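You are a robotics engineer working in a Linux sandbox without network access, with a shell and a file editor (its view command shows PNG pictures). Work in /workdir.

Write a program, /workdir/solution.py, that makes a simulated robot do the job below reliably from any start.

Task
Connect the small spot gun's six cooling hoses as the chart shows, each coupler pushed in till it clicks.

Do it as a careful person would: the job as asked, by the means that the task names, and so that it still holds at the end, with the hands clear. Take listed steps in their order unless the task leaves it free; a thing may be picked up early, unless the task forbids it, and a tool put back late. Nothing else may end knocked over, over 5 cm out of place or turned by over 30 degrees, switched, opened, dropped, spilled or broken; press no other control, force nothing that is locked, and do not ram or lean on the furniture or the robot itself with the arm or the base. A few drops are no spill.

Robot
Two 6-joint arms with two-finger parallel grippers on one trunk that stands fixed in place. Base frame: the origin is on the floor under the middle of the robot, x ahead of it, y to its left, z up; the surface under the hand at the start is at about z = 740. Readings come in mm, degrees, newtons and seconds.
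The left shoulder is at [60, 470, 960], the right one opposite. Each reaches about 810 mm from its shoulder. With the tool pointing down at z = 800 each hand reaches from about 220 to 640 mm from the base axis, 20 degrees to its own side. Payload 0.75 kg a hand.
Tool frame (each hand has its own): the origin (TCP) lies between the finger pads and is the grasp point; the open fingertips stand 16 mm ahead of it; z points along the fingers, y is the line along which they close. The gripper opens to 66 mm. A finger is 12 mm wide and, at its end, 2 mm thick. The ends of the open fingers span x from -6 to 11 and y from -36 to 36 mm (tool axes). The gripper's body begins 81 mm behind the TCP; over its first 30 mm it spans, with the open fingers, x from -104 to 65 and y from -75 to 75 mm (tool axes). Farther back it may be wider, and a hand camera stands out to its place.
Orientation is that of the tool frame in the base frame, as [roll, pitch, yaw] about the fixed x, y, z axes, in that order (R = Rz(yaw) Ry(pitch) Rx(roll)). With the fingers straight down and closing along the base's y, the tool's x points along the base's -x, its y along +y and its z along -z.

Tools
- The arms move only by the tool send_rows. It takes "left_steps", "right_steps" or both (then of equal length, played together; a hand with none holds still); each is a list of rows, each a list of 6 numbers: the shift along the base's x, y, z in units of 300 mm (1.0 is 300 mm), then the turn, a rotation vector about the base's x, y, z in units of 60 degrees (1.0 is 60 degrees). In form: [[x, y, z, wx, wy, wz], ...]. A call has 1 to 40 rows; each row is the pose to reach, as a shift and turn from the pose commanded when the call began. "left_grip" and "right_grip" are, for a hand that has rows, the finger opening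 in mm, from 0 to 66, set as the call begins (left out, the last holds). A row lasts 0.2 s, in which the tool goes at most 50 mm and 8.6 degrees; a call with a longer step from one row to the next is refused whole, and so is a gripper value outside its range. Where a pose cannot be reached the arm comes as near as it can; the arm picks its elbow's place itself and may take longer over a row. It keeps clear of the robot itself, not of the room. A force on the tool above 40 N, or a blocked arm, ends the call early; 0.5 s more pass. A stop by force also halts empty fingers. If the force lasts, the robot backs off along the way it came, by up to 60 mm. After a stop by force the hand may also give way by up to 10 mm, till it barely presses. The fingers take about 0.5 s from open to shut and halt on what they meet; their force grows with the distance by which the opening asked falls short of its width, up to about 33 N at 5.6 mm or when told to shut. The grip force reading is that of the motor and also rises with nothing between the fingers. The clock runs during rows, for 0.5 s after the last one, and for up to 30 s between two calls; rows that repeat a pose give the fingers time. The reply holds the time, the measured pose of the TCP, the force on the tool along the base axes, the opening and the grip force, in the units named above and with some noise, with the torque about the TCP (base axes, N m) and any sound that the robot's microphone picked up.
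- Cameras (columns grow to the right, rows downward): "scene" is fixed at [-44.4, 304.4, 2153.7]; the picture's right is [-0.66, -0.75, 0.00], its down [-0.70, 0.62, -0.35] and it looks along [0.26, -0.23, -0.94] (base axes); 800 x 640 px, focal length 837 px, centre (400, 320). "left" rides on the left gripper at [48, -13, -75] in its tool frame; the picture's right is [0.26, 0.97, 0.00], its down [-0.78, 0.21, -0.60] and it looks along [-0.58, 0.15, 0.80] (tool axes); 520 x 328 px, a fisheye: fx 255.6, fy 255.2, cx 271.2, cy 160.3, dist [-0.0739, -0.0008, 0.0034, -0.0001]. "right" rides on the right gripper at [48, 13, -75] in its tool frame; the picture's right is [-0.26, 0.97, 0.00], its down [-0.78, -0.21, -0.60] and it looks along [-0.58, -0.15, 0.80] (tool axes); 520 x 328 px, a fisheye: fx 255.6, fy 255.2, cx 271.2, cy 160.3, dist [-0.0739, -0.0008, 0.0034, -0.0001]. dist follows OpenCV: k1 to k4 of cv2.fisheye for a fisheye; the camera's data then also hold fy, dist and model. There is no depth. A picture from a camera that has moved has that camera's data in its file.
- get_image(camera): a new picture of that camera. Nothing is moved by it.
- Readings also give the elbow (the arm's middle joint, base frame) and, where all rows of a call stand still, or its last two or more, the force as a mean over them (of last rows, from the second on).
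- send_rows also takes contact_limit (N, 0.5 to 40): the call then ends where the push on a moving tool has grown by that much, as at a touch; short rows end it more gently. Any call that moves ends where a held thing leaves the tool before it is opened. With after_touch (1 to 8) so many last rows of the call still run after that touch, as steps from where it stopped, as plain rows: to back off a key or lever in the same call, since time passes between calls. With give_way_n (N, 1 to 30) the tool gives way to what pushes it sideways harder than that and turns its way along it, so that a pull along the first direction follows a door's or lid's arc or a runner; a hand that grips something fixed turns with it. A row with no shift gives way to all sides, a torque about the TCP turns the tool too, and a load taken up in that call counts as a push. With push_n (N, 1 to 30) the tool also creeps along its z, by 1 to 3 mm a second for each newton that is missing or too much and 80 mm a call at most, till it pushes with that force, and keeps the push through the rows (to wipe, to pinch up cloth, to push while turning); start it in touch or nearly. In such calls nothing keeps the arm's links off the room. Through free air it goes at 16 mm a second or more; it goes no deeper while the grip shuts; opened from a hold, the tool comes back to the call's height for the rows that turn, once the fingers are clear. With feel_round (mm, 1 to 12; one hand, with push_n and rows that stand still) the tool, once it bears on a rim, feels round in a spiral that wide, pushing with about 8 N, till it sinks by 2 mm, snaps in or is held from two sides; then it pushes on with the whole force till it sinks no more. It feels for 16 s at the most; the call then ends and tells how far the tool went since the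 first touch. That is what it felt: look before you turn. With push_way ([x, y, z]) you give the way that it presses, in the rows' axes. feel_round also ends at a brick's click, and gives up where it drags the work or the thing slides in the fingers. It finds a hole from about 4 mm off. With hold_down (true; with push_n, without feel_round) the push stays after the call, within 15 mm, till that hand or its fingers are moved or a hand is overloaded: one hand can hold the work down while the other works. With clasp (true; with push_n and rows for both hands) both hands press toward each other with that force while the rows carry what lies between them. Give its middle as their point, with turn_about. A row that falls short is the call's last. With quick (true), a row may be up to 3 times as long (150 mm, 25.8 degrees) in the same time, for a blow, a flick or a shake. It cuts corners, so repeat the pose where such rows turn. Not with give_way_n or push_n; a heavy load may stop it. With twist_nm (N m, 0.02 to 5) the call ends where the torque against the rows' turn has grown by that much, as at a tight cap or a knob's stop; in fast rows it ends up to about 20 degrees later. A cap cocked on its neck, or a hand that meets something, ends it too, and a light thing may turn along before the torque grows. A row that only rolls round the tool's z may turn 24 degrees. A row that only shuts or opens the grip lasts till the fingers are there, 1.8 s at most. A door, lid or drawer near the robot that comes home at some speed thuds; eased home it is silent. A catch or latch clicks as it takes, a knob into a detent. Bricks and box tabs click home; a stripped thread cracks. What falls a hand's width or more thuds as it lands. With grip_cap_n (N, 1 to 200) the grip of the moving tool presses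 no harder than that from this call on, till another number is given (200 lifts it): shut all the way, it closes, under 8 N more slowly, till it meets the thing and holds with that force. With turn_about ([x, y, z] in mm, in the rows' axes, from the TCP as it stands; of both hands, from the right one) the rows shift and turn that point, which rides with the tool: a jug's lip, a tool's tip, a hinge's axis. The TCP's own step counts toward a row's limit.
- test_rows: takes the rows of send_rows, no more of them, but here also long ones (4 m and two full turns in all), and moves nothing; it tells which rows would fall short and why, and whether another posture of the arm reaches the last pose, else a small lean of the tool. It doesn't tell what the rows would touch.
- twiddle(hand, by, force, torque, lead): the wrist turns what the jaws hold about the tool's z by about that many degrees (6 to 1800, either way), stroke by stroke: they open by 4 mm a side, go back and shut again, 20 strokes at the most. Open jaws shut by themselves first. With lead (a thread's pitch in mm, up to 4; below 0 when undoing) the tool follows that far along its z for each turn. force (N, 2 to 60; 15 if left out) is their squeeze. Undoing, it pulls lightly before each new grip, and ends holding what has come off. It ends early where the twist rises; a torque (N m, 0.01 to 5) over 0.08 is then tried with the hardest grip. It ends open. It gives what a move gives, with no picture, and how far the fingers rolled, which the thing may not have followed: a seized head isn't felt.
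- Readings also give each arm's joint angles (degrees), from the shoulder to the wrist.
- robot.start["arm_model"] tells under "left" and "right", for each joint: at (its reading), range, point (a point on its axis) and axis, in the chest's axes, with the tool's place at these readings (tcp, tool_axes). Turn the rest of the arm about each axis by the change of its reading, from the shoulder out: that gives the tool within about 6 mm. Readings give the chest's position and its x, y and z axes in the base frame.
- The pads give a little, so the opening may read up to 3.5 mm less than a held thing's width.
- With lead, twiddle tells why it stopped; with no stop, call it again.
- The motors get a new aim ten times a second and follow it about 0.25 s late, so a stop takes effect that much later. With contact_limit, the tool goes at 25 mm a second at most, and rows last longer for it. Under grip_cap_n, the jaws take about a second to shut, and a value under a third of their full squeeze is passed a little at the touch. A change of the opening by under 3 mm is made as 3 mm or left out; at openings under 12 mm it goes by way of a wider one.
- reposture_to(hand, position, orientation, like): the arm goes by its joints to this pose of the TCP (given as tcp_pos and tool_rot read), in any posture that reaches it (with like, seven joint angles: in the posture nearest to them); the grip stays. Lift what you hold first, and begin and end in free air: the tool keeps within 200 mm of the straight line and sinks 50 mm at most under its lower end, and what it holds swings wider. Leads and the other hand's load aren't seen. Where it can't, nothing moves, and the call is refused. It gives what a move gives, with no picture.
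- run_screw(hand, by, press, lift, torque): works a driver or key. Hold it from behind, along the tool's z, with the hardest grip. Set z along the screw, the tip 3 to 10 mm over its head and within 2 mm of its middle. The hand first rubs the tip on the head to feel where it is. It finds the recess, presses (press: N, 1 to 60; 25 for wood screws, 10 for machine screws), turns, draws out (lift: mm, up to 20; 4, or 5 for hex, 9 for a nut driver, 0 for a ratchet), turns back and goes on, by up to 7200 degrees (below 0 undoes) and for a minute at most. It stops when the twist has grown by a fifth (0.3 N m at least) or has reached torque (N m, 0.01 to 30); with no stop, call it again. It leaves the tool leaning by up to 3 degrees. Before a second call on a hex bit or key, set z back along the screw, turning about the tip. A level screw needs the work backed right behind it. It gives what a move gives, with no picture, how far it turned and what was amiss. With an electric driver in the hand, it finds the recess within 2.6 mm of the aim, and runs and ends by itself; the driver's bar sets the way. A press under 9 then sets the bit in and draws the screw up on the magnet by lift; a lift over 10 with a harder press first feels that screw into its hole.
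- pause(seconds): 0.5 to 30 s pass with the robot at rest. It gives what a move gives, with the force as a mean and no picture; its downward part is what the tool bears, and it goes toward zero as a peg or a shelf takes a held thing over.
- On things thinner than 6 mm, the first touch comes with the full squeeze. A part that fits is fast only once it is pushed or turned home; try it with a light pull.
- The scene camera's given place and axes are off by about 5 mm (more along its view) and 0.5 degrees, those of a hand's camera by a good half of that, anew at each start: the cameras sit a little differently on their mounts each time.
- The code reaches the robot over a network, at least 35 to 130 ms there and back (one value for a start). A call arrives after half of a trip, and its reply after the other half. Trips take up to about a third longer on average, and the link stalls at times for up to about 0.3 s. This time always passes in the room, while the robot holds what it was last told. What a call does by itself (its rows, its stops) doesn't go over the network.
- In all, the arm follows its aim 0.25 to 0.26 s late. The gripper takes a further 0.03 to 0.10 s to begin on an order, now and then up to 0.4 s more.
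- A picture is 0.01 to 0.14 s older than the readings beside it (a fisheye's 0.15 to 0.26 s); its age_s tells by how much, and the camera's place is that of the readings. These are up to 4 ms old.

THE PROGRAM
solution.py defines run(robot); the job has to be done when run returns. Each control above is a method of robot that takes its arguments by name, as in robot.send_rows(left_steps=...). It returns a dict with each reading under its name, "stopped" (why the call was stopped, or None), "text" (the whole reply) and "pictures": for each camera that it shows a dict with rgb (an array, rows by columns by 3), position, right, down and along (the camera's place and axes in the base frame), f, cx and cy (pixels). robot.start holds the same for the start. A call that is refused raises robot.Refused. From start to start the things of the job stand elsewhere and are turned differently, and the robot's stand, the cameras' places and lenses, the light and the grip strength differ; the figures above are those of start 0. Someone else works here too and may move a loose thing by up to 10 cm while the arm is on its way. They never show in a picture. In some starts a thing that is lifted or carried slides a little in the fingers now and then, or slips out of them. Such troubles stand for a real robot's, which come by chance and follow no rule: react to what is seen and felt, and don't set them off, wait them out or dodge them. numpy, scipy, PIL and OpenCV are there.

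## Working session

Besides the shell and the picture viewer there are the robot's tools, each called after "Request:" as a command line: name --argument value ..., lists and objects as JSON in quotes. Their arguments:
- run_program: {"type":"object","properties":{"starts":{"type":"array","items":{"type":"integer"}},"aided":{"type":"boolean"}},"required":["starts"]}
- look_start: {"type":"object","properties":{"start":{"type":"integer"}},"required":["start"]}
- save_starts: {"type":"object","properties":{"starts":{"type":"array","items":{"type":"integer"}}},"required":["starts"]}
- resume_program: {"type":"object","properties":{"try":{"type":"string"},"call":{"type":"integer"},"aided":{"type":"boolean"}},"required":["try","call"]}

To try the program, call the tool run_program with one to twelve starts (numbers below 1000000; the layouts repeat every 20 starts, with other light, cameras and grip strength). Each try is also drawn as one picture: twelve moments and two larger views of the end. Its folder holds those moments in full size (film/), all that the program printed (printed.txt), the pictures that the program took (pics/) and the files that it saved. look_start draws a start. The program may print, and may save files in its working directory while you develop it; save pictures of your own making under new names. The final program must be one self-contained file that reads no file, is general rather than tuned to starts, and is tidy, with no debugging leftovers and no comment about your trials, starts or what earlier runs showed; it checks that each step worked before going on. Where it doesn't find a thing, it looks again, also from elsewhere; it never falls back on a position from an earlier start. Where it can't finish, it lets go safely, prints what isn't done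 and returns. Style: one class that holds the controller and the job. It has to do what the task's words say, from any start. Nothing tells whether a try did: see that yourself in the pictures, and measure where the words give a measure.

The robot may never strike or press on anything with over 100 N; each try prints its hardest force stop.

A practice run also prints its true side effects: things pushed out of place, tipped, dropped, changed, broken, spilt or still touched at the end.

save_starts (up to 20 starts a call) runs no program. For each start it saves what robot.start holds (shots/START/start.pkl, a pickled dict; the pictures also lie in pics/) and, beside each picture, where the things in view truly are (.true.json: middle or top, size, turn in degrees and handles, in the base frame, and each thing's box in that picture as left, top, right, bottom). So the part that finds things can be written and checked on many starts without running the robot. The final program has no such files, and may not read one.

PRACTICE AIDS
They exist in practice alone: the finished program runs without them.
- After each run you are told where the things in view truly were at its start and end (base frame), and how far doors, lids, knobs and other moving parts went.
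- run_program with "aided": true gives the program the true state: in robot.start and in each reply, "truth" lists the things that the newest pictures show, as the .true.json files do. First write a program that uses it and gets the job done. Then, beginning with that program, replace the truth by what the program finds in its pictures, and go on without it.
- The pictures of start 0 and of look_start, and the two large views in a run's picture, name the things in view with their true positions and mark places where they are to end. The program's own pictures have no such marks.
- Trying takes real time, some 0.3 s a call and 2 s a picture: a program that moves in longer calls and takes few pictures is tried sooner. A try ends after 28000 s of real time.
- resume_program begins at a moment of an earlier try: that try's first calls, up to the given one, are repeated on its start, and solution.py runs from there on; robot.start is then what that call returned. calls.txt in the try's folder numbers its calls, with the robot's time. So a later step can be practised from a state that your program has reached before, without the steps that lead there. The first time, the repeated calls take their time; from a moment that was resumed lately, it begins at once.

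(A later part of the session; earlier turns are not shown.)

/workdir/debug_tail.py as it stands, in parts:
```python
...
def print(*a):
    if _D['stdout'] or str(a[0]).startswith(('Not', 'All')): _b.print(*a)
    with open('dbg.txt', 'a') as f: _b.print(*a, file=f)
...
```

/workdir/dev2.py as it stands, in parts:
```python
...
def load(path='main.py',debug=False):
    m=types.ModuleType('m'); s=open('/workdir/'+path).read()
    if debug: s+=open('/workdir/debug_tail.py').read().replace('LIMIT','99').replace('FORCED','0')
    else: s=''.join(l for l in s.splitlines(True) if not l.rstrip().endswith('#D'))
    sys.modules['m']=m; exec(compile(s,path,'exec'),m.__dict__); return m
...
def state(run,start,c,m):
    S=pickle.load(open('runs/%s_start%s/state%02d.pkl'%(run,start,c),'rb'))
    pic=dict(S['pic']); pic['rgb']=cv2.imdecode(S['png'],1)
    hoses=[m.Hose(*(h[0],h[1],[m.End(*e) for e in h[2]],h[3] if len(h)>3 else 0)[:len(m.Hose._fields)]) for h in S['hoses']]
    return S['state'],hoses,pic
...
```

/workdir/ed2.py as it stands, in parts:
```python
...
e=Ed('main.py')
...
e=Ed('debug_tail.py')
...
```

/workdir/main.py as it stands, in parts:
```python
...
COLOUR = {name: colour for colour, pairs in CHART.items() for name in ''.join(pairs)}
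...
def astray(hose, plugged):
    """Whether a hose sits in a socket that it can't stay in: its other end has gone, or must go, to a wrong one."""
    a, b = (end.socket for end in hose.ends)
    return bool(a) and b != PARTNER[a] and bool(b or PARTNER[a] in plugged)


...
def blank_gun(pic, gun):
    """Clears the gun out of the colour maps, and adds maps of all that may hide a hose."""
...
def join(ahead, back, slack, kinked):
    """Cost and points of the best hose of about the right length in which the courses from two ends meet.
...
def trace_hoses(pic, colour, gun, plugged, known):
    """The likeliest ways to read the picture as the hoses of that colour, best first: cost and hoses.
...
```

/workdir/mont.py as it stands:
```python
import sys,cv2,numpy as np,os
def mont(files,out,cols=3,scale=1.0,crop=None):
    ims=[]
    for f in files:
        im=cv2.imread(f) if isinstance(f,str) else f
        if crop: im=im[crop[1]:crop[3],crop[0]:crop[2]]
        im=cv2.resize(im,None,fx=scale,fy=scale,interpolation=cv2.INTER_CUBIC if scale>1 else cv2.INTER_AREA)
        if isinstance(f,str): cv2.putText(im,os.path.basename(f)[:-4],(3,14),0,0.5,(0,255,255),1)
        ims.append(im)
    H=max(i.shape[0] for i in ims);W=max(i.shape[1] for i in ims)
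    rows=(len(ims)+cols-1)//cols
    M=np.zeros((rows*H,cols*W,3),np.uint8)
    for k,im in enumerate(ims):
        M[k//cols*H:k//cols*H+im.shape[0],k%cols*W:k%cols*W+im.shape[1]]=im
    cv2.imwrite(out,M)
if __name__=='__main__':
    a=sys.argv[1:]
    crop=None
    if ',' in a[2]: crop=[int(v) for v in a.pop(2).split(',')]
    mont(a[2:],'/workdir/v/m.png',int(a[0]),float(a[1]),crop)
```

View /workdir/v/m.png

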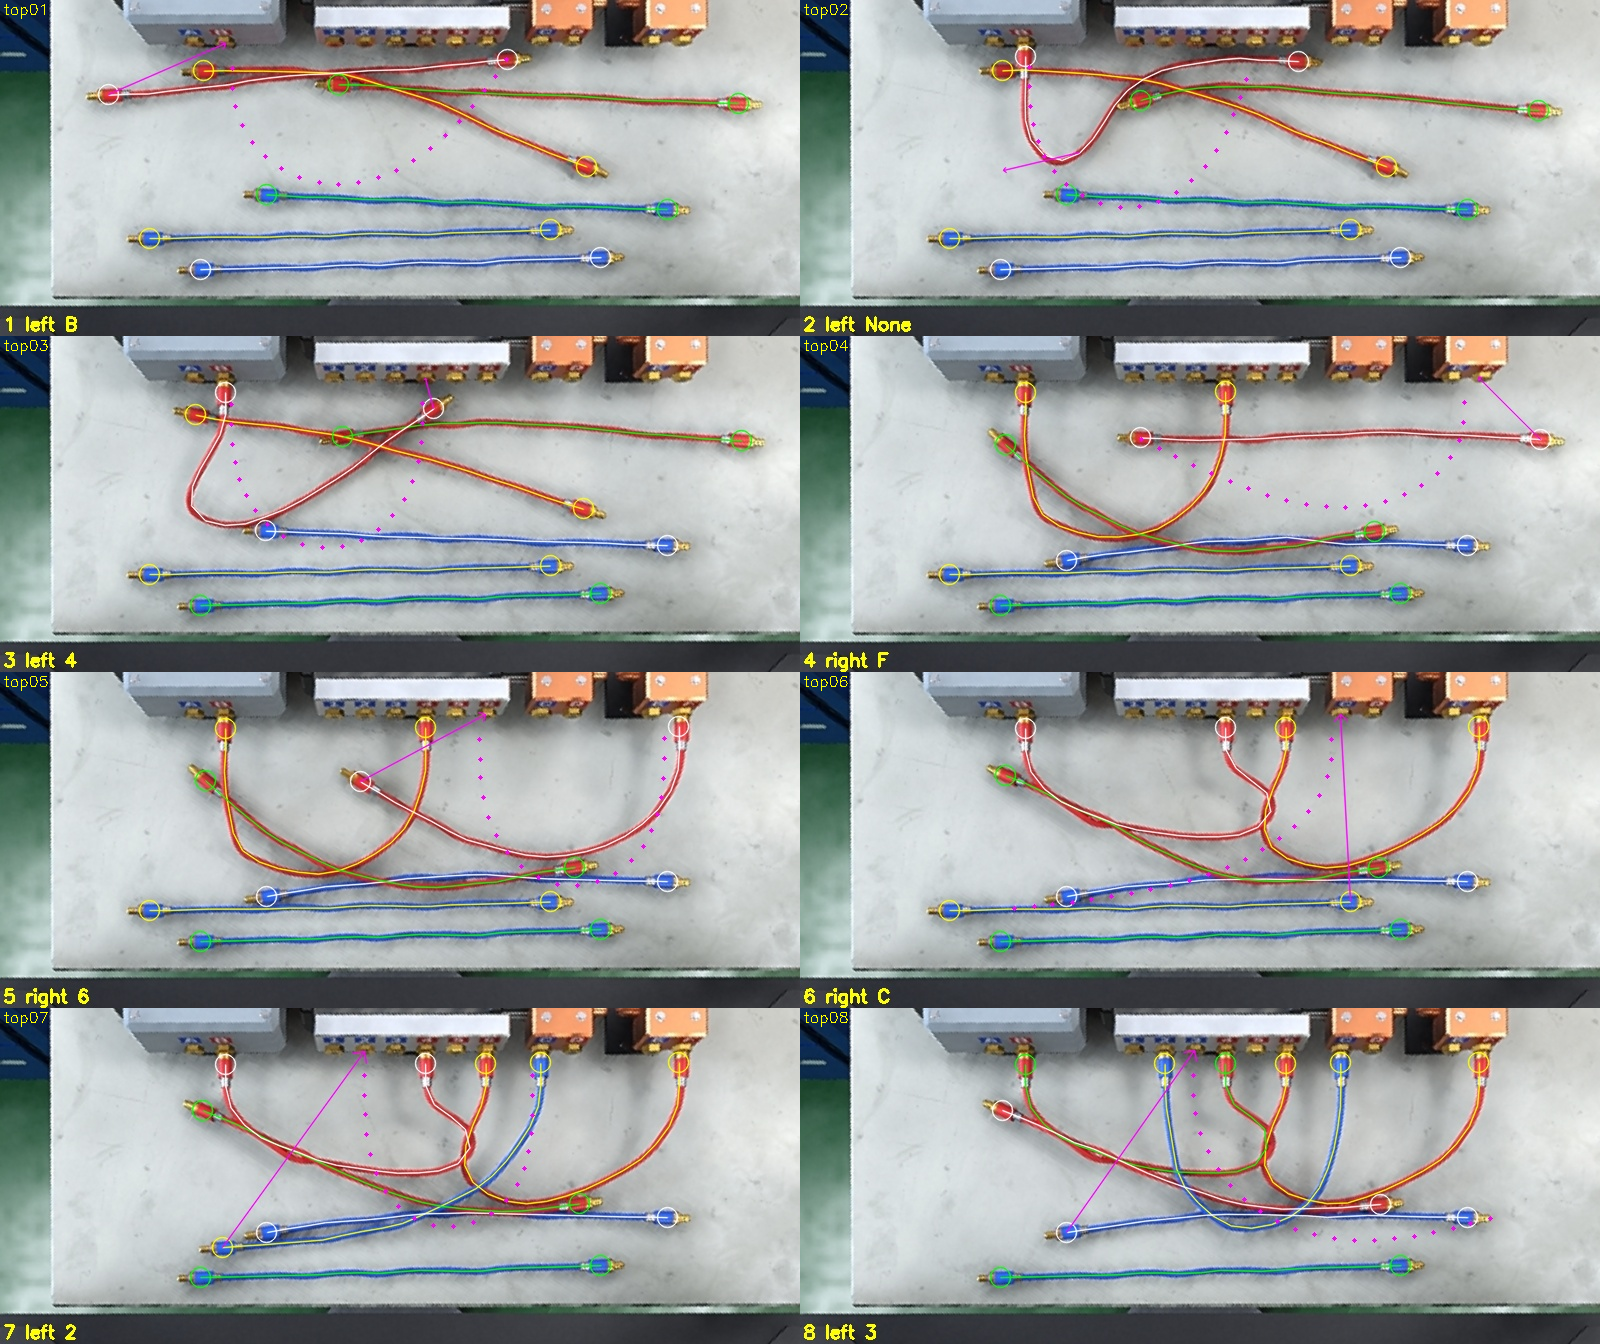

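```bash
cd /workdir && for a in 5/17 16/13 16/15 14/45 19/21; do s=${a%/*}; c=${a#*/}; awk "/^== $c /,/^== $((c+1)) /" runs/023_start$s/dbg.txt | grep -E "^== $c |!!|pull" | cut -c1-150; done; python3 mont.py 2 1 runs/023_start5/top{17,18}.jpg runs/023_start16/top{13,14,15,16}.jpg runs/023_start14/top{20,21}.jpg; awk '/^== 16 /,/^== 17 /' runs/023_start14/dbg.txt | grep -vE "   at |   tip" | cut -c1-160 | head -60
```

```text
== 17 t=760 real=1209 -478 right blue (518,-106) yaw 0 end tilt 20 lean 0 -> C~ (302,-70) yaw -50
   pull 13 [13.2 -0.4  1. ] [13.2, -0.8, -10.2] 15.7 
   !! 778.6 right ['heard: pop']
   pull 30 [-21.3  14.9  -9.9] [3.2, 2.2, 0.3] 15.4 
   !! 796.2 right ['heard: thud']
== 13 t=617 real=1021 -478 right red (484,-191) yaw -0 end tilt 20 lean 0 -> D~ (308,-299) yaw -50
   pull 13 [14.3 -0.1  0.8] [13.6, 0.0, -16.3] 15.5 
   !! 633.6 right ['heard: pop']
   pull 30 [-17.4   4.3 -11.3] [2.4, 0.4, 0.4] 15.5 
   !! 650.4 right ['heard: thud']
== 15 t=698 real=1197 -474 right blue (484,-155) yaw -0 end tilt 20 lean 0 -> C~ (309,-239) yaw -50
   pull 13 [12.1 -0.2  0. ] [15.9, 3.2, -5.5] 15.5 
   !! 715.1 right ['heard: pop']
   pull 30 [-21.2   6.2 -11.7] [5.8, 4.4, 0.2] 15.5 
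   !! 731.7 right ['heard: thud']
== 45 t=1766 real=3375 -471 right blue (473,8) yaw -1 end tilt 20 lean 16 -> 3~ (297,-38) yaw 50
   pull 13 [13.1 -0.7  1.1] [5.6, -7.2, -8.7] 15.6 
   !! 1783.5 right ['heard: pop']
   pull 30 [-32.5  19.   -9.9] [7.1, 9.7, -0.4] 15.6 
   !! 1803.3 right ['heard: thud']
== 21 t=917 real=1630 -466 right red (531,-6) yaw 0 end tilt 20 lean 16 -> 5~ (318,-342) yaw -50
   pull 13 [14.2 -0.5  0.1] [5.4, -4.3, -10.2] 15.4 
   !! 936.5 right ['heard: pop']
   pull 30 [-23.9  18.5 -10.2] [10.2, 7.6, -0.8] 15.6 
   !! 943.9 right ['heard: thud', 'stopped in row 18 (right hand): the force on the tool passed its limit at 40 N (the r']
== 16 t=738 real=1282 -93 left blue (224,-92) yaw -93 end tilt 12 lean -10 -> 1 0
  hover: reg [ 1.5  9.6 -7.7] 0.82 fit [  0.5   9.  -13.2] [ 0.  -0.5  2.9] clear 0.81
  near: fit [ -1.6   6.  -10.2] [ 0.  -0.8  2.7] 0.76
   !! 753.0 left ["ow 1: the arm would meet the robot's body; short by 5.0 mm and 0.0 degrees)"]
   !! 753.8 left ["w 1: the arm would meet the robot's body; short by 14.0 mm and 1.0 degrees)"]
  width 15.4 33.0
  sight: slip [-0.8  0.1 -2.6] [ 0.   1.  -0.9] 0.6 socket [-1.6  6.   1.5] [-0.4  0.2 -0.1] 73 tip [-32.6  -2.   -0.5]
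  sight: slip [-0.6  0.2 -2.8] [-0.   0.6 -1.1] 0.58 socket [-1.3  5.2  1.5] [-0.  -0.  -0.7] 77 tip [-12.2   1.4   0.7]
   press 1 [1.8 0.2 1.2] [-15.8, 16.8, 1.2]  
   press 4 [ 3.5  1.  -0.5] [-17.2, 15.3, 1.3]  
   press 8 [ 5.9  0.6 -0.8] [-22.5, 17.9, 0.2]  
  sight: slip [-1.   0.2 -3. ] [-0.   0.2 -0.9] 0.59 socket [-1.9  5.6  1.8] [ 0.  -0.2 -0.6] 79 tip [-22.2  -0.9   0.1]
  sight: slip [-0.9  0.2 -2.8] [-0.  -0.1 -1.1] 0.59 socket [-1.   5.2  1.6] [-0.  -0.  -0.8] 78 tip [-15.6  -0.3   3.1]
   press 1 [ 3.8  0.5 -0.7] [-13.6, 14.5, 0.7]  
   press 4 [ 6.2  0.7 -1.4] [-16.6, 14.2, 2.9]  
   press 8 [ 8.3  0.8 -1.6] [-24.5, 18.2, 1.0]  
   press 13 [11.   0.6 -2. ] [-28.6, 20.1, 1.0]  
   !! 791.8 left ['stopped in row 2 (left hand): the force on the tool passed its limit at 40 N (the rea']
   press 30 [16.2  0.8 -1. ] [14.6, -15.2, 3.5] STOP 
   press 13 [16.4  0.8 -1.2] [-25.9, 17.6, 4.1]  
   !! 793.8 left ['stopped in row 3 (left hand): the force on the tool passed its limit at 40 N (the rea']
   press 38 [21.9  0.7  2.5] [-1.2, 4.0, 0.7] STOP 
   !! 794.8 left ['stopped in row 2 (left hand): the held thing left the tool; the commanded pose is now']
   press 13 [22.2  0.3  6.8] [10.6, -12.3, 4.4] STOP 
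   !! 796.0 left ['stopped in row 3 (left hand): the force on the tool passed its limit at 48 N (the rea']
   press 46 [22.3  0.4  6.4] [-12.9, 9.9, 5.5] STOP 
   press 13 [22.5 -0.1  6.6] [-25.6, 12.9, 12.1]  
   !! 797.8 left ['stopped in row 2 (left hand): the force on the tool passed its limit at 49 N (the rea']
   press 56 [22.6  0.   6.3] [-28.4, 17.8, 10.3] STOP 
  lodged [-2.7 -2.3 -0.5] 0.61
  width 15.6 33.4
  sight: slip [ 0.9 -0.1 -0.8] [-0.  -0.6 -2.4] 0.43 socket [-4.   1.4  2.6] [-0.4 -0.  -1.4] 98 tip [11.5 -0.1  0.6]
   press 1 [12.1  1.4 -1.3] [-14.2, 13.9, 2.5]  
   press 4 [12.3  1.6 -1.8] [-19.7, 15.9, 4.2]  
   press 8 [12.5  1.5 -1.9] [-18.8, 11.7, 5.9]  
   press 13 [12.6  1.3 -1.9] [-29.4, 19.3, 4.0]  
   !! 812.3 left ['stopped in row 2 (left hand): the force on the tool passed its limit at 40 N (the rea']
   press 30 [14.   1.4 -2.5] [9.7, -11.5, 3.2] STOP 
   press 13 [14.1  1.3 -2.5] [-27.5, 20.7, 4.0]  
   !! 814.1 left ['stopped in row 2 (left hand): the force on the tool passed its limit at 40 N (the rea']
   press 38 [15.9  1.3 -2.7] [9.8, -11.4, 2.8] STOP SNAP
  blue [-96, -6, 31, 39] [['E', '3', 5], ['2', 'C', 9], ['A', '1', 8]]
  red [-69, -28, -13, 1] [['D', '5', 12], ['F', '6', 16], ['4', 'B', 24]]
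  COMPLETE
    option -500 [ 470. -201.] 23 right red (472,-64) yaw -1 end tilt 20 lean 0 -> 5~ (298,52) yaw 50
== 17 t=823 real=1422 -477 right red (472,-64) yaw -1 end tilt 20 lean 0 -> 5~ (298,52) yaw 50
```

View /workdir/v/m.png

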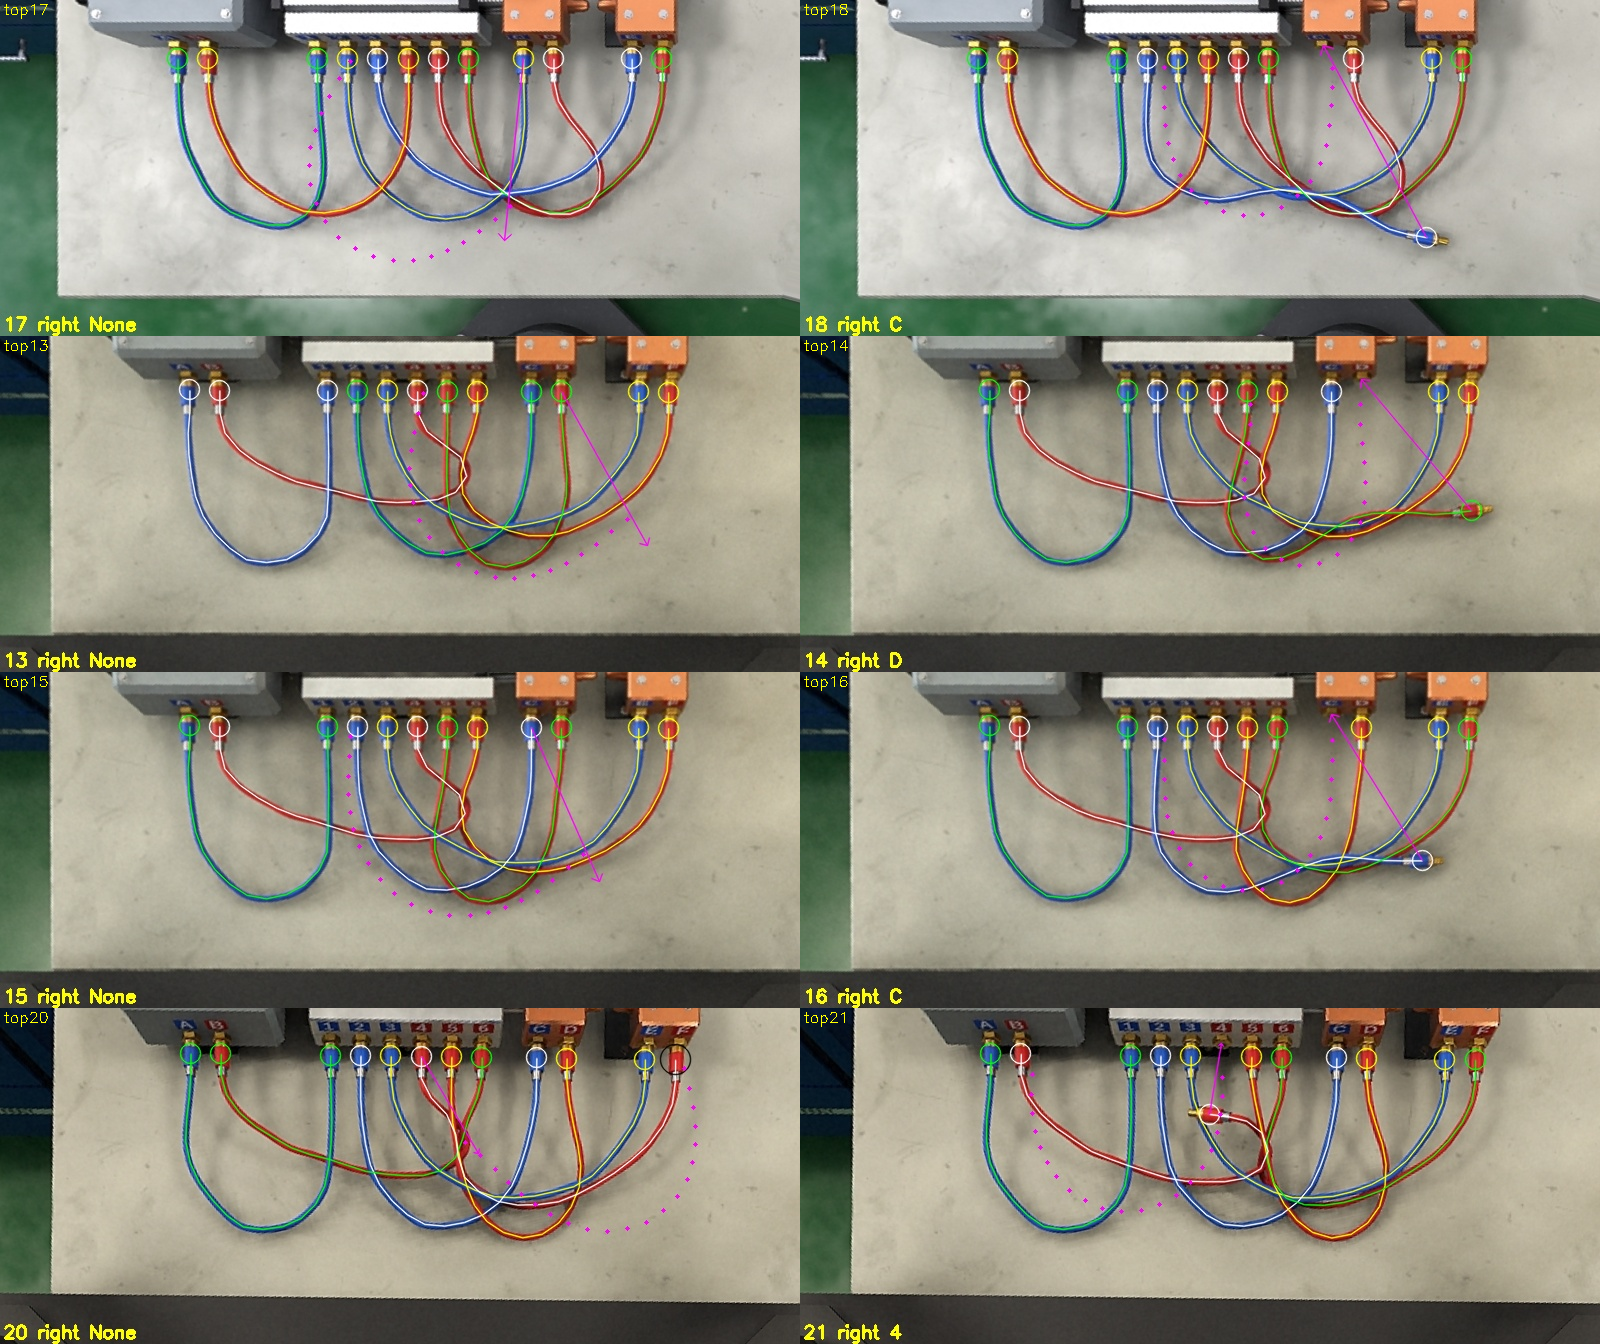

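```bash
cd /workdir && awk '/^== 19 /,/^== 20 /' runs/023_start14/dbg.txt | tail -7 | cut -c1-220; cat > t33.py <<'E'
# margin of the best reading with other pairings, for states whose red/blue seated hoses are truly right
from dev2 import *
from multiprocessing import Pool
m=load()
def work(a):
    run,s,c=a; st,old,pic=state(run,s,c,m); known=state(run,s,c-1,m)[1] if c>1 else []; m.blank_gun(pic,st['gun']); out=[]
    for colour in m.CHART:
        if sum(m.COLOUR[n]==colour for n in st['plugged'])<3: continue
        R=m.trace_hoses(pic,colour,st['gun'],st['plugged'],known)
        good=[t for t,H in R if not any(m.astray(h,st['plugged']) for h in H)]; bad=[(t,H) for t,H in R if any(m.astray(h,st['plugged']) for h in H)]
        out.append((round((bad[0][0] if bad else 999)-(good[0] if good else 999)),run,s,c,colour,[(''.join(e.socket or '?' for e in h.ends),round(h.doubt)) for h in bad[0][1]] if bad else None))
    return out
if __name__=='__main__':
    A=[]
    for run in sys.argv[1:]:
        for d in glob.glob('runs/%s_start*'%run):
            s=d.split('start')[-1]
            if (run,s) in (('022','10'),('022','5')): continue
            F=sorted(glob.glob(d+'/state*.pkl'))
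            A+=[(run,s,int(f[-6:-4])) for f in F if len(pickle.load(open(f,'rb'))['state']['plugged']) in (6,8,10,12)][:9]
    print(len(A))
    with Pool(2) as p: O=sorted(sum(p.map(work,A,1),[]))
    for o in O[:22]: print(o)
    print(np.percentile([o[0] for o in O],[5,10,25,50]))
E
time python3 t33.py 023 022
```

```text
  blue [-100, -14, 1, 30] [['E', '3', 6], ['A', '1', 8], ['2', 'C', 8]]
  red [-26, -21, -18, -13] [['D', '5', 12], ['B', '6', 20], ['4', 'F', 22]]
    option -300 [ 471. -100.] 21 left red (475,210) yaw -1 end tilt 20 lean 0 -> B~ (380,201) yaw 50
    option -300 [475. 210.] 24 right red (471,-100) yaw -1 end tilt 20 lean 0 -> 6~ (337,-39) yaw -50
    option -300 [ 468. -330.] 11 right red (472,-28) yaw -1 end tilt 20 lean 8 -> 4~ (376,-99) yaw 50
    option -300 [472. -28.] 23 right red (468,-330) yaw -1 end tilt 20 lean 0 -> F~ (333,-309) yaw -50
== 20 t=939 real=1644 -289 right red (472,-28) yaw -1 end tilt 20 lean 8 -> 4~ (376,-99) yaw 50
126
(-5, '023', '14', 20, 'red', [('D5', 12), ('B6', 20), ('4F', 22)])
(13, '023', '17', 21, 'red', [('6D', 14), ('F5', 28), ('B4', 44)])
(14, '022', '2', 17, 'blue', [('E3', 17), ('C1', 25), ('2A', 32)])
(22, '023', '14', 27, 'red', [('D5', 12), ('B6', 18), ('F?', 33)])
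(22, '023', '18', 22, 'red', [('D5', 23), ('4F', 26), ('B6', 41)])
(23, '023', '17', 19, 'red', [('F6', 28), ('4?', 31), ('B?', 39)])
(24, '023', '15', 13, 'red', [('F6', 22), ('5B', 16), ('D4', 17)])
(24, '023', '17', 24, 'red', [('6D', 14), ('F5', 28), ('B4', 46)])
(24, '023', '18', 14, 'red', [('B4', 18), ('6D', 20), ('F5', 38)])
(25, '022', '6', 8, 'red', [('??', 9), ('D6', 10), ('5F', 15)])
(26, '022', '7', 13, 'red', [('F6', 8), ('B5', 10), ('4D', 11)])
(27, '022', '3', 7, 'red', [('??', 6), ('B6', 14), ('4F', 17)])
(27, '023', '16', 9, 'red', [('F6', 12), ('B5', 17), ('4D', 19)])
(27, '023', '18', 24, 'red', [('D5', 23), ('4F', 26), ('B6', 40)])
(28, '022', '1', 15, 'red', [('D6', 15), ('5F', 17), ('4B', 44)])
(28, '023', '10', 21, 'red', [('F6', 18), ('B5', 11), ('4D', 15)])
(28, '023', '19', 29, 'red', [('B4', 23), ('F?', 19), ('6?', 23)])
(28, '023', '19', 30, 'red', [('B4', 23), ('F?', 19), ('6?', 24)])
(29, '023', '17', 22, 'red', [('6D', 14), ('B4', 44), ('F5', 34)])
(30, '022', '4', 14, 'red', [('D6', 12), ('??', 11), ('5F', 27)])
(30, '022', '9', 9, 'red', [('??', 8), ('B6', 12), ('4F', 21)])
(31, '022', '9', 11, 'red', [('6F', 17), ('B5', 12), ('4D', 17)])
[26.65 31.   36.   48.5 ]
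real	3m7.333s
user	6m8.454s
sys	0m0.589s
```

```bash
cd /workdir && wc -l main.py && sed -n 1,420p main.py
```

```text
1348 main.py
"""Connects the spot gun's six cooling hoses as its chart shows.

The scene camera finds the gun and traces the hoses. One coupler at a time is then picked up and
pushed into its socket, guided by the camera of the hand that holds it. Lengths are in mm, angles in
degrees, and poses are 4 x 4 matrices in the base frame.
"""
import itertools
from collections import namedtuple
from functools import partial, reduce
from operator import itemgetter

import cv2
import numpy as np
from numpy.linalg import inv, norm
from scipy.spatial import KDTree
from scipy.spatial.transform import Rotation as Rot

EX, EY, EZ = np.eye(3)
HANDS = ('left', 'right')

# The chart: the two sockets of each hose, the left one first.
CHART = {'blue': ['A1', '2C', '3E'], 'red': ['B4', '5D', '6F']}
COLOUR = {name: colour for colour, pairs in CHART.items() for name in ''.join(pairs)}
PARTNER = {a: b for pairs in CHART.values() for pair in pairs for a, b in (pair, pair[::-1])}

# The gun's frame lies in the mouth of socket 1, with x into the socket and z up.
SOCKET_Y = dict(zip('AB123456CDEF', (166, 130, 0, -36, -72, -108, -144, -180, -245, -281, -374, -410)))
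BORE_RADIUS, LABEL = 4.9, np.array([7.5, 0, 25.2])
GUN_BOXES = [((7, 130), (45, 250), (-24, 80)), ((7, 130), (-430, 45), (-22, 42)), ((70, 130), (-430, 45), (42, 85)),
             ((0, 7), (-420, 176), (-10, 10)), ((20, 130), (-400, 200), (-62, -22))]
TABLE_EDGE_X, TABLE_EDGE_Y = -297, 359

# In the base frame: the robot's own deck, which the grippers must keep out of, and the heights of things.
DECK = ((-1000, 179), (-1000, 1000), (0, 841))
TABLE_Z, HOSE_Z, LYING_Z, SOCKET_Z, CARRY_Z, TRAVEL_Z = 740, 744.5, 748.5, 802, 852, 930

# A coupler's frame lies in the middle of its body, with x toward its tip. Parts: from, to, radius, surface.
NOTHING, TINT, BRASS, STEEL = range(4)
COUPLER = [(-31, -25, 4.5, TINT), (-25, -15, 5.6, STEEL), (-15, 7, 8.5, TINT), (7, 14, 8.5, BRASS),
           (14, 15, 8.2, TINT), (15, 29, 4.0, BRASS)]
TIP, SEATED, STUB, HOSE_LENGTH, TRACE_STEP = 29, -15, 27, 446, 5
LINKS, SPRINGINESS = 20, 500  # a hose as a chain from coupler to coupler; its stiffness over a coupler's friction

# In the tool's frame, with a finger's y counted from its pad: the finger's end as its camera sees it, and cross
# sections of fingers and gripper (z, least x, greatest x, greatest y).
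FINGER_RIDGE, FINGER_TIP, FINGER_HEEL, FINGER_BACK = np.array(
    [[10.0, 9.1, 6.8], [8.3, .8, 19.4], [-1.7, .3, 18.1], [-8.7, 2.3, -.9]])
FINGER_SECTIONS = [(19.4, -2, 8.5, 2.5), (6.8, -6, 10, 9), (-6, -10, 11, 10), (-20, -13, 13, 14), (-34, -18, 15, 20),
                   (-48, -23, 20, 25), (-64, -28, 27, 28)]
BODY_SECTIONS = [(-68, 30, 65, 32), (-81, -40, 15, 75), (-81, -104, 65, 28), (-140, -45, 45, 45)]
LOOK_OPENING, GRASP_OPENING = 44, 26

# Ways to hold a thing: tilt back over the hose, lean to the side, and turn about the vertical.
PLUG_GRIPS = list(itertools.product((20, 28, 12), (0, -10, 10, -20, 20), [0]))
SHIFT_GRIPS = list(itertools.product((20, 0), (0, -12, 12, -24, 24, -35, 35), (0, 180)))

# Pushes on a coupler in newtons, each with the depth that its tip must have reached before.
PUSHES = [(1, -9), (4, -9), (8, 1), (13, 6), (30, 7), (13, 7), (38, 7), (13, 7), (46, 7), (13, 7), (56, 7)]
PULLS = (13, 30, 13, 38, 13, 46, 13, 56)

UPPER_ARM, FOREARM, HAND_LENGTH = 305.9, 300, 200
TOOL_IN_WRIST = np.column_stack([-EZ, EY, EX])
JOINT_RANGE = np.array([[-120, 10.5, 20, -120, 10, -168], [120, 175, 160, 120, 121, 168]])
DEAD_BAND = np.array([.14, 1.0, .33, .1, .22, .1])
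STIFFNESS = np.array([220, 265, 227, 110, 110, 110])  # N m per radian

CHANNELS = {'red': (1, -2, .3), 'blue': (-.7, -.6, 1), 'brass': (.2, .8, -1), 'light': (.33, .33, .33)}

End = namedtuple('End', 'pose score socket')
Hose = namedtuple('Hose', 'colour shape ends doubt')
Trail = namedtuple('Trail', 'at yaw cost length parent sparse')
Edges = namedtuple('Edges', 'points along brighter channels')
Grasp = namedtuple('Grasp', 'hand colour thing on_hose held way_out seat')
Plan = namedtuple('Plan', 'cost grasp socket goal')


# Geometry

def unit(v):
    return v / np.maximum(norm(v, axis=-1, keepdims=True), 1e-12)


def turn(rotvec):
    return Rot.from_rotvec(rotvec, degrees=True).as_matrix()


def rotvec(R):
    return Rot.from_matrix(R[..., :3, :3]).as_rotvec(degrees=True)


def pose(position=(0, 0, 0), rotation=np.eye(3)):
    T = np.tile(np.eye(4), np.shape(position)[:-1] + (1, 1))
    T[..., :3, :3], T[..., :3, 3] = rotation, position
    return T


def rolled(angle):
    return pose(rotation=turn(angle * EX))


def raised(T, height):
    return pose(np.maximum(T[..., :3, 3], [-np.inf, -np.inf, height]), T[..., :3, :3])


def apply(T, points):
    return np.asarray(points, float) @ T[:3, :3].T + T[:3, 3]


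def heading(yaw, pitch=0):
    yaw, pitch = np.broadcast_arrays(np.radians(yaw), np.radians(pitch))
    return np.stack([np.cos(yaw) * np.cos(pitch), np.sin(yaw) * np.cos(pitch), np.sin(pitch)], -1)


def axes_along(yaw, pitch=0):
    return np.stack([heading(yaw, pitch), heading(yaw + 90), heading(yaw, pitch + 90)], -1)


def level_pose(position, yaw):
    return pose(position, axes_along(yaw))


def bearing(v):
    return np.degrees(np.arctan2(v[..., 1], v[..., 0]))


def wrap(angle):
    return (angle + 180) % 360 - 180


def lattice(*axes):
    return np.stack(np.meshgrid(*axes, indexing='ij'), -1).reshape(-1, len(axes)).astype(float)


def span(reach, step):
    return np.arange(-round(reach / step), round(reach / step) + 1) * step


def excess(value, limit):
    return np.maximum(value - limit, 0)


def resample(line, links):
    along = np.r_[0, norm(np.diff(line, axis=0), axis=1).cumsum()]
    return np.column_stack([np.interp(np.linspace(0, along[-1], links + 1), along, column) for column in line.T])


def box_distance(points, boxes):
    """How far each point lies outside the nearest box."""
    columns = np.moveaxis(points, -1, 0).astype(np.float32, order='C')
    return reduce(np.minimum, (reduce(np.maximum, (np.maximum(low - c, c - high) for c, (low, high) in zip(columns, box)))
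                               for box in boxes))


# Arms

def joints_at(shoulder, T):
    """Waist, upper arm, elbow and the three wrist angles that put the tool at T."""
    wrist = T[..., :3, 3] - HAND_LENGTH * T[..., :3, 2] - shoulder
    reach = norm(wrist, axis=-1)
    slope = np.degrees(np.arcsin(wrist[..., 2] / reach))
    up, down = (np.degrees(np.arccos(np.clip((a * a + reach ** 2 - b * b) / (2 * a * reach), -1, 1)))
                for a, b in ((UPPER_ARM, FOREARM), (FOREARM, UPPER_ARM)))
    M = axes_along(bearing(wrist), slope - down).swapaxes(-1, -2) @ T[..., :3, :3] @ TOOL_IN_WRIST.T
    hand = np.degrees([np.arctan2(M[..., 1, 0], -M[..., 2, 0]), np.arccos(np.clip(M[..., 0, 0], -1, 1)),
                       np.arctan2(M[..., 0, 1], M[..., 0, 2])])
    return np.stack([bearing(wrist), slope + up, up + down, *hand], -1)


def tool_at(shoulder, q):
    waist, upper, lower = q[..., 0], q[..., 1], q[..., 1] - q[..., 2]
    R = axes_along(waist, lower) @ Rot.from_euler('XYX', q[..., 3:], degrees=True).as_matrix() @ TOOL_IN_WRIST
    wrist = shoulder + UPPER_ARM * heading(waist, upper) + FOREARM * heading(waist, lower)
    return pose(wrist + HAND_LENGTH * R[..., 2], R)


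def tool_yaw(shoulder, T):
    """The tool's yaw, counted through the range of the wrist."""
    waist = bearing(T[..., :3, 3] - HAND_LENGTH * T[..., :3, 2] - shoulder)
    return waist + wrap(bearing(T[..., :3, 1]) - 90 - waist)


def route(shoulder, poses, stride=28):
    """Closely spaced tool poses on the straight lines from the first pose through the others."""
    legs = []
    for A, B in zip(poses, poses[1:]):
        spin = (tool_yaw(shoulder, B) - tool_yaw(shoulder, A)) * EZ
        rest, shift = rotvec(turn(-spin) @ B[:3, :3] @ A[:3, :3].T), (B - A)[:3, 3]
        count = int(max(norm(shift) / stride, (norm(spin) + norm(rest)) / 5)) + 1
        k = np.arange(1, count + 1)[:, None] / count
        legs.append(pose(A[:3, 3] + k * shift, turn(k * spin) @ turn(k * rest) @ A[:3, :3]))
    return np.concatenate(legs)


def strain(q):
    """Cost of an arm's posture: it grows near the joints' limits, and steeply beyond them."""
    beyond = np.maximum(JOINT_RANGE[0] - q, q - JOINT_RANGE[1])
    return .4 * excess(40, q[..., 2]) + .3 * excess(25, q[..., 4]) + 8 * excess(beyond, -1.5).sum(-1)


def holding(tilt, lean=0, flip=0, on_hose=False):
    """Pose of the tool in the frame of the thing that it holds, as deep as the table allows at that lean."""
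    R, lean = turn(-tilt * EY) @ np.diag([-1, 1, -1]), np.radians(abs(lean))
    depth = (4 - 5 * np.sin(lean) if on_hose else 7.3 - 9 * np.sin(lean)) / np.cos(lean)
    return level_pose((0, 0, 0), flip) @ pose([-4.5, 0, -depth] - R @ (FINGER_TIP * [1, 0, 1]), R)


def taking(things, grips, on_hose=False):
    """Poses of the tool that take each lying thing with each grip."""
    return things[..., None, :, :] @ [rolled(grip[1]) @ holding(*grip, on_hose) for grip in grips]


def hovering(tool):
    return tool @ pose([12, 0, -50])


def gripper_points(tools, opening):
    """Points on the gripper at each pose, nine to a cross section."""
    sections = [(z, low, high, y + opening / 2) for z, low, high, y in FINGER_SECTIONS] + BODY_SECTIONS
    points = np.vstack([lattice(np.linspace(low, high, 3), (-y, 0, y), [z]) for z, low, high, y in sections])
    return points @ tools[..., :3, :3].swapaxes(-1, -2) + tools[..., None, :3, 3]


# Hoses

def hose_from(colour, ends, path, doubt):
    """A hose by its traced path; an end that isn't seen is put where the path leads."""
    if len(ends) < 2:
        yaw = bearing(path[-1] - path[-4])
        ends = [ends[0], End(level_pose(path[-1] * [1, 1, 0] + STUB * heading(yaw) + LYING_Z * EZ, yaw), 0, None)]
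    return Hose(colour, resample(np.vstack([ends[0].pose[:3, 3], path, ends[1].pose[:3, 3]]), LINKS), ends, doubt)


def reverse(hose):
    return hose._replace(shape=hose.shape[::-1], ends=hose.ends[::-1])


def astray(hose, plugged):
    """Whether a hose sits in a socket that it can't stay in: its other end has gone, or must go, to a wrong one."""
    a, b = (end.socket for end in hose.ends)
    return bool(a) and b != PARTNER[a] and bool(b or PARTNER[a] in plugged)


def crowd_of(hoses):
    """A search tree of points along the hoses and their couplers, and in the room below them."""
    coupler = np.vstack([lattice((-12, -4, 4, 10), (-4, 4), [4]), lattice((18, 25), [0], [0])])
    points = np.vstack([np.empty((0, 3))] + [resample(hose.shape, 5 * LINKS) for hose in hoses]
                       + [apply(end.pose, coupler) for hose in hoses for end in hose.ends])
    points = np.vstack([points - drop * EZ for drop in range(0, 70, 6)])
    return KDTree(points[points[:, 2] > TABLE_Z - 2])


def dragged(hose, nodes, ways, released):
    """Where a hose comes to lie when each of these nodes is led along its way (x, y, turn).

    The hose is taken for a level elastic rod that rubs on the table with its couplers alone. Its state is the place
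    of its first node and the angles of its links.
    """
    count, links, anchored = len(nodes), np.diff(hose.shape[:, :2], axis=0), bool(hose.ends[0].socket)
    lengths = .985 * norm(links, axis=1)
    rest = np.r_[hose.shape[0, :2], np.unwrap(np.radians(bearing(links)))]
    marks = np.column_stack([np.zeros(count), np.full(count, LINKS), nodes])
    levers = lengths * (marks[..., None] > np.arange(LINKS))
    one = np.eye(LINKS + 2)
    bends, gripped = np.diff(one[2:], axis=0), one[2 + np.minimum(nodes, LINKS - 1)]
    springs = SPRINGINESS * bends.T @ bends
    state = np.tile(rest, (count, 1))

    def directions(quarters=0):
        return heading(np.degrees(state[:, 2:]) + 90 * quarters)[..., :2]

    def places():
        return state[:, None, :2] + levers @ directions()

    stages = [(a + k * (b - a), True) for a, b in zip(ways, ways[1:]) for k in (.25, .5, .75, 1)]
    for aim, held in stages + [(ways[-1], not released)] * 4:
        goal, slid = places(), np.full((count, 3), 10.)
        goal[:, 2] = aim[:, :2]
        turned = rest + gripped * np.radians(aim[:, 2:])
        clamps = 100 * SPRINGINESS * (held * gripped + anchored * one[2])
        drags = clamps + .01 * SPRINGINESS * one[2:].sum(0)
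        for _ in range(4):
            grips = np.repeat([1, 1, 0] / np.maximum(slid, .1) + [10 * anchored, 0, 10 * held], 2, 1)
            J = np.concatenate([np.tile(np.eye(2), (count, 3, 1, 1)),
                                levers[:, :, None] * directions(1).swapaxes(1, 2)[:, None]], -1).reshape(count, 6, -1)
            pulls = J.swapaxes(1, 2) * grips[:, None]
            load = pulls @ (goal - places()).reshape(count, 6, 1) + (clamps * (turned - state) - state @ springs)[..., None]
            state = state + np.linalg.solve(pulls @ J + springs + drags[:, None] * one, load)[..., 0]
            slid = norm(places() - goal, axis=-1)
    flat = np.concatenate([state[:, None, :2], lengths[:, None] * directions()], 1).cumsum(1)
    return np.dstack([flat, np.full((count, LINKS + 1), LYING_Z)])


def link_yaws(shapes):
    return np.unwrap(bearing(np.diff(shapes, axis=-2)) % 360, period=360)


def winding(shapes, seat, name):
    """The yaw of a hose's last end, counted from where it has to point in that socket to leave a plain loop."""
    yaw = link_yaws(shapes)[..., -1]
    return yaw - 360 * (SOCKET_Y[name] < SOCKET_Y[seat]) if seat else wrap(yaw)


# Pictures

def pixels(pic, points):
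    x, y, z = np.moveaxis((points - pic['position']) @ np.transpose([pic['right'], pic['down'], pic['along']]), -1, 0)
    if pic.get('model') == 'fisheye':
        r = np.maximum(np.hypot(x, y), 1e-9)
        t = np.arctan2(r, z)
        scale = t * np.polyval([*pic['dist'][::-1], 1], t * t) / r
    else:
        scale = 1 / np.maximum(z, 1e-6)
    return np.stack([pic['f'] * x * scale + pic['cx'], pic.get('fy', pic['f']) * y * scale + pic['cy']], -1)


def in_picture(pic, uv):
    return ((uv > 1) & (uv < np.array(pic['rgb'].shape[1::-1]) - 2)).all(-1)


def sample(image, uv):
    flat = uv.reshape(-1, 2).astype(np.float32)
    padded = np.concatenate([flat, np.zeros((512 - len(flat) % 512, 2), np.float32)]).reshape(-1, 512, 2)
    values = cv2.remap(image, padded, None, cv2.INTER_LINEAR, borderMode=cv2.BORDER_REPLICATE)
    return values.reshape((-1,) + image.shape[2:])[:len(flat)].reshape(uv.shape[:-1] + image.shape[2:])


def colour_maps(pic):
    """How red, blue, brassy and dark each pixel is (0 to 1), with the table taken as white."""
    if 'maps' not in pic:
        rgb = pic['rgb'].astype(np.float32)
        uv = pixels(pic, lattice(np.arange(200, 520, 5), np.arange(-500, 500, 5), [TABLE_Z]))
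        table = sample(rgb, uv[in_picture(pic, uv)])
        white = np.median(table[table.min(1) >= .7 * np.percentile(table.min(1), 85)], 0)
        r, g, b = np.moveaxis(rgb / white, -1, 0)
        maps = dict(red=(r - g - abs(g - b)) / .65, blue=(b - np.maximum(r, g)) / .52,
                    brass=(np.minimum(r, g) - b - np.maximum(r - g - .25, 0)) / .35,
                    dark=(.45 - np.maximum.reduce([r, g, b])) / .1)
        pic['maps'] = {name: np.clip(m, 0, 1) for name, m in maps.items()}
    return pic['maps']


def seen(pic, name, points):
    """A colour map's values where the picture shows these points."""
    uv = pixels(pic, points)
    return sample(colour_maps(pic)[name], uv) * in_picture(pic, uv)


# The scene camera's view

def find_gun(pic):
    """Pose of the gun by its row of sockets and labels, and how well these fit."""
    def scores(places):
        total = 0
        for name, offset in SOCKET_Y.items():
            at = np.column_stack([places[:, :2], np.full(len(places), SOCKET_Z)]) + offset * heading(places[:, 2] + 90)
            for shift, weight in (((0, -7, 0), 1), ((0, 7, 0), 1), ((3, 0, 10), 1), ((0, 0, -8), 1),
                                  ((0, -18, 0), -2), ((0, 18, 0), -2)):
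                total = total + weight * seen(pic, 'brass', at + shift)
            total = total + sum(seen(pic, COLOUR[name], at + LABEL + side * EY) for side in (-8, 8))
        return total / (4 * len(SOCKET_Y))

    coarse = lattice(np.arange(400, 660, 4), np.arange(-100, 350, 4), span(9, 1.5))
    fine = coarse[scores(coarse).argmax()] + lattice(span(5, .5), span(4, .5), span(1.5, .25))
    score = scores(fine)
    x, y, yaw = fine[score.argmax()]
    return level_pose([x, y, SOCKET_Z], yaw), score.max()


def socket_pose(gun, name):
    return gun @ pose(SOCKET_Y[name] * EY)


def blank_gun(pic, gun):
    """Clears the gun out of the colour maps, and adds maps of all that may hide a hose."""
    maps = colour_maps(pic)
    cover = np.zeros_like(maps['red'])
    for ys, top in (((45, 250), 80), ((-428, 45), 42)):
        corners = pixels(pic, apply(gun, np.vstack([lattice([0], ys, [-12]), lattice([8, 400], ys, [-20, top])])))
        cv2.fillConvexPoly(cover, cv2.convexHull(corners.round().astype(np.int32)), 1)
    for name in ('red', 'blue', 'brass'):
        maps[name] *= 1 - cover
    for colour, other in itertools.permutations(CHART):
        maps['over ' + colour] = cv2.dilate(np.maximum.reduce([cover, maps[other], maps['brass'], maps['dark']]),
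                                            np.ones((3, 3)))


def coupler_scores(pic, colour, places):
    """How well a lying coupler fits at each (x, y, yaw)."""
    centre = np.column_stack([places[:, :2], np.full(len(places), LYING_Z)])
    axis, side = heading(places[:, 2]), heading(places[:, 2] + 90)

    def mean(name, along, across):
        return np.mean([seen(pic, name, centre + s * axis + t * side) for s in along for t in across], 0)

    body = mean(colour, (-12, -4, 3), (-6, 0, 6)) - .3 * mean(colour, (-10, 0), (-12, 12))
    brass = (mean('brass', (11,), (-5, 0, 5)) + 2 * mean('brass', (19, 25), (-1.5, 1.5))) / 3
    neck = mean(colour, (-30, -35), (-2, 2)) - mean(colour, (-21, -19), (-2, 2))
    return np.minimum(.4 * body + .35 * brass + .25 * neck, 2 * np.minimum(body, brass))


def find_couplers(pic, colour, seated):
    """What looks like a lying coupler of that colour, apart from the seated ones."""
    spots = lattice(np.arange(130, 660, 2.5), np.arange(-620, 620, 2.5), [LYING_Z])
    spots = spots[seen(pic, colour, spots) > .5]
    around = np.vstack([radius * heading(np.arange(0, 360, 15)) for radius in (11, 22)])
    spots = spots[seen(pic, 'brass', spots[:, None] + around).max(1) > .35]
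    for end in seated:
        spots = spots[norm(pixels(pic, spots) - pixels(pic, end.pose[:3, 3]), axis=1) > 7]
    places = np.column_stack([np.repeat(spots[:, :2], 36, 0), np.tile(np.arange(0, 360, 10), len(spots))])
    scores, found = coupler_scores(pic, colour, places), []
    while len(found) < 9 - len(seated) and scores.max(initial=0) > .4:
        near = places[scores.argmax()] + lattice(span(2, .5), span(2, .5), span(9, 1.5))
        fine = coupler_scores(pic, colour, near)
        x, y, yaw = near[fine.argmax()]
        found.append(End(level_pose([x, y, LYING_Z], yaw), fine.max(), None))
        scores[norm(places[:, :2] - (x, y), axis=1) < 13] = 0
    return found


def hose_height(distance):
```

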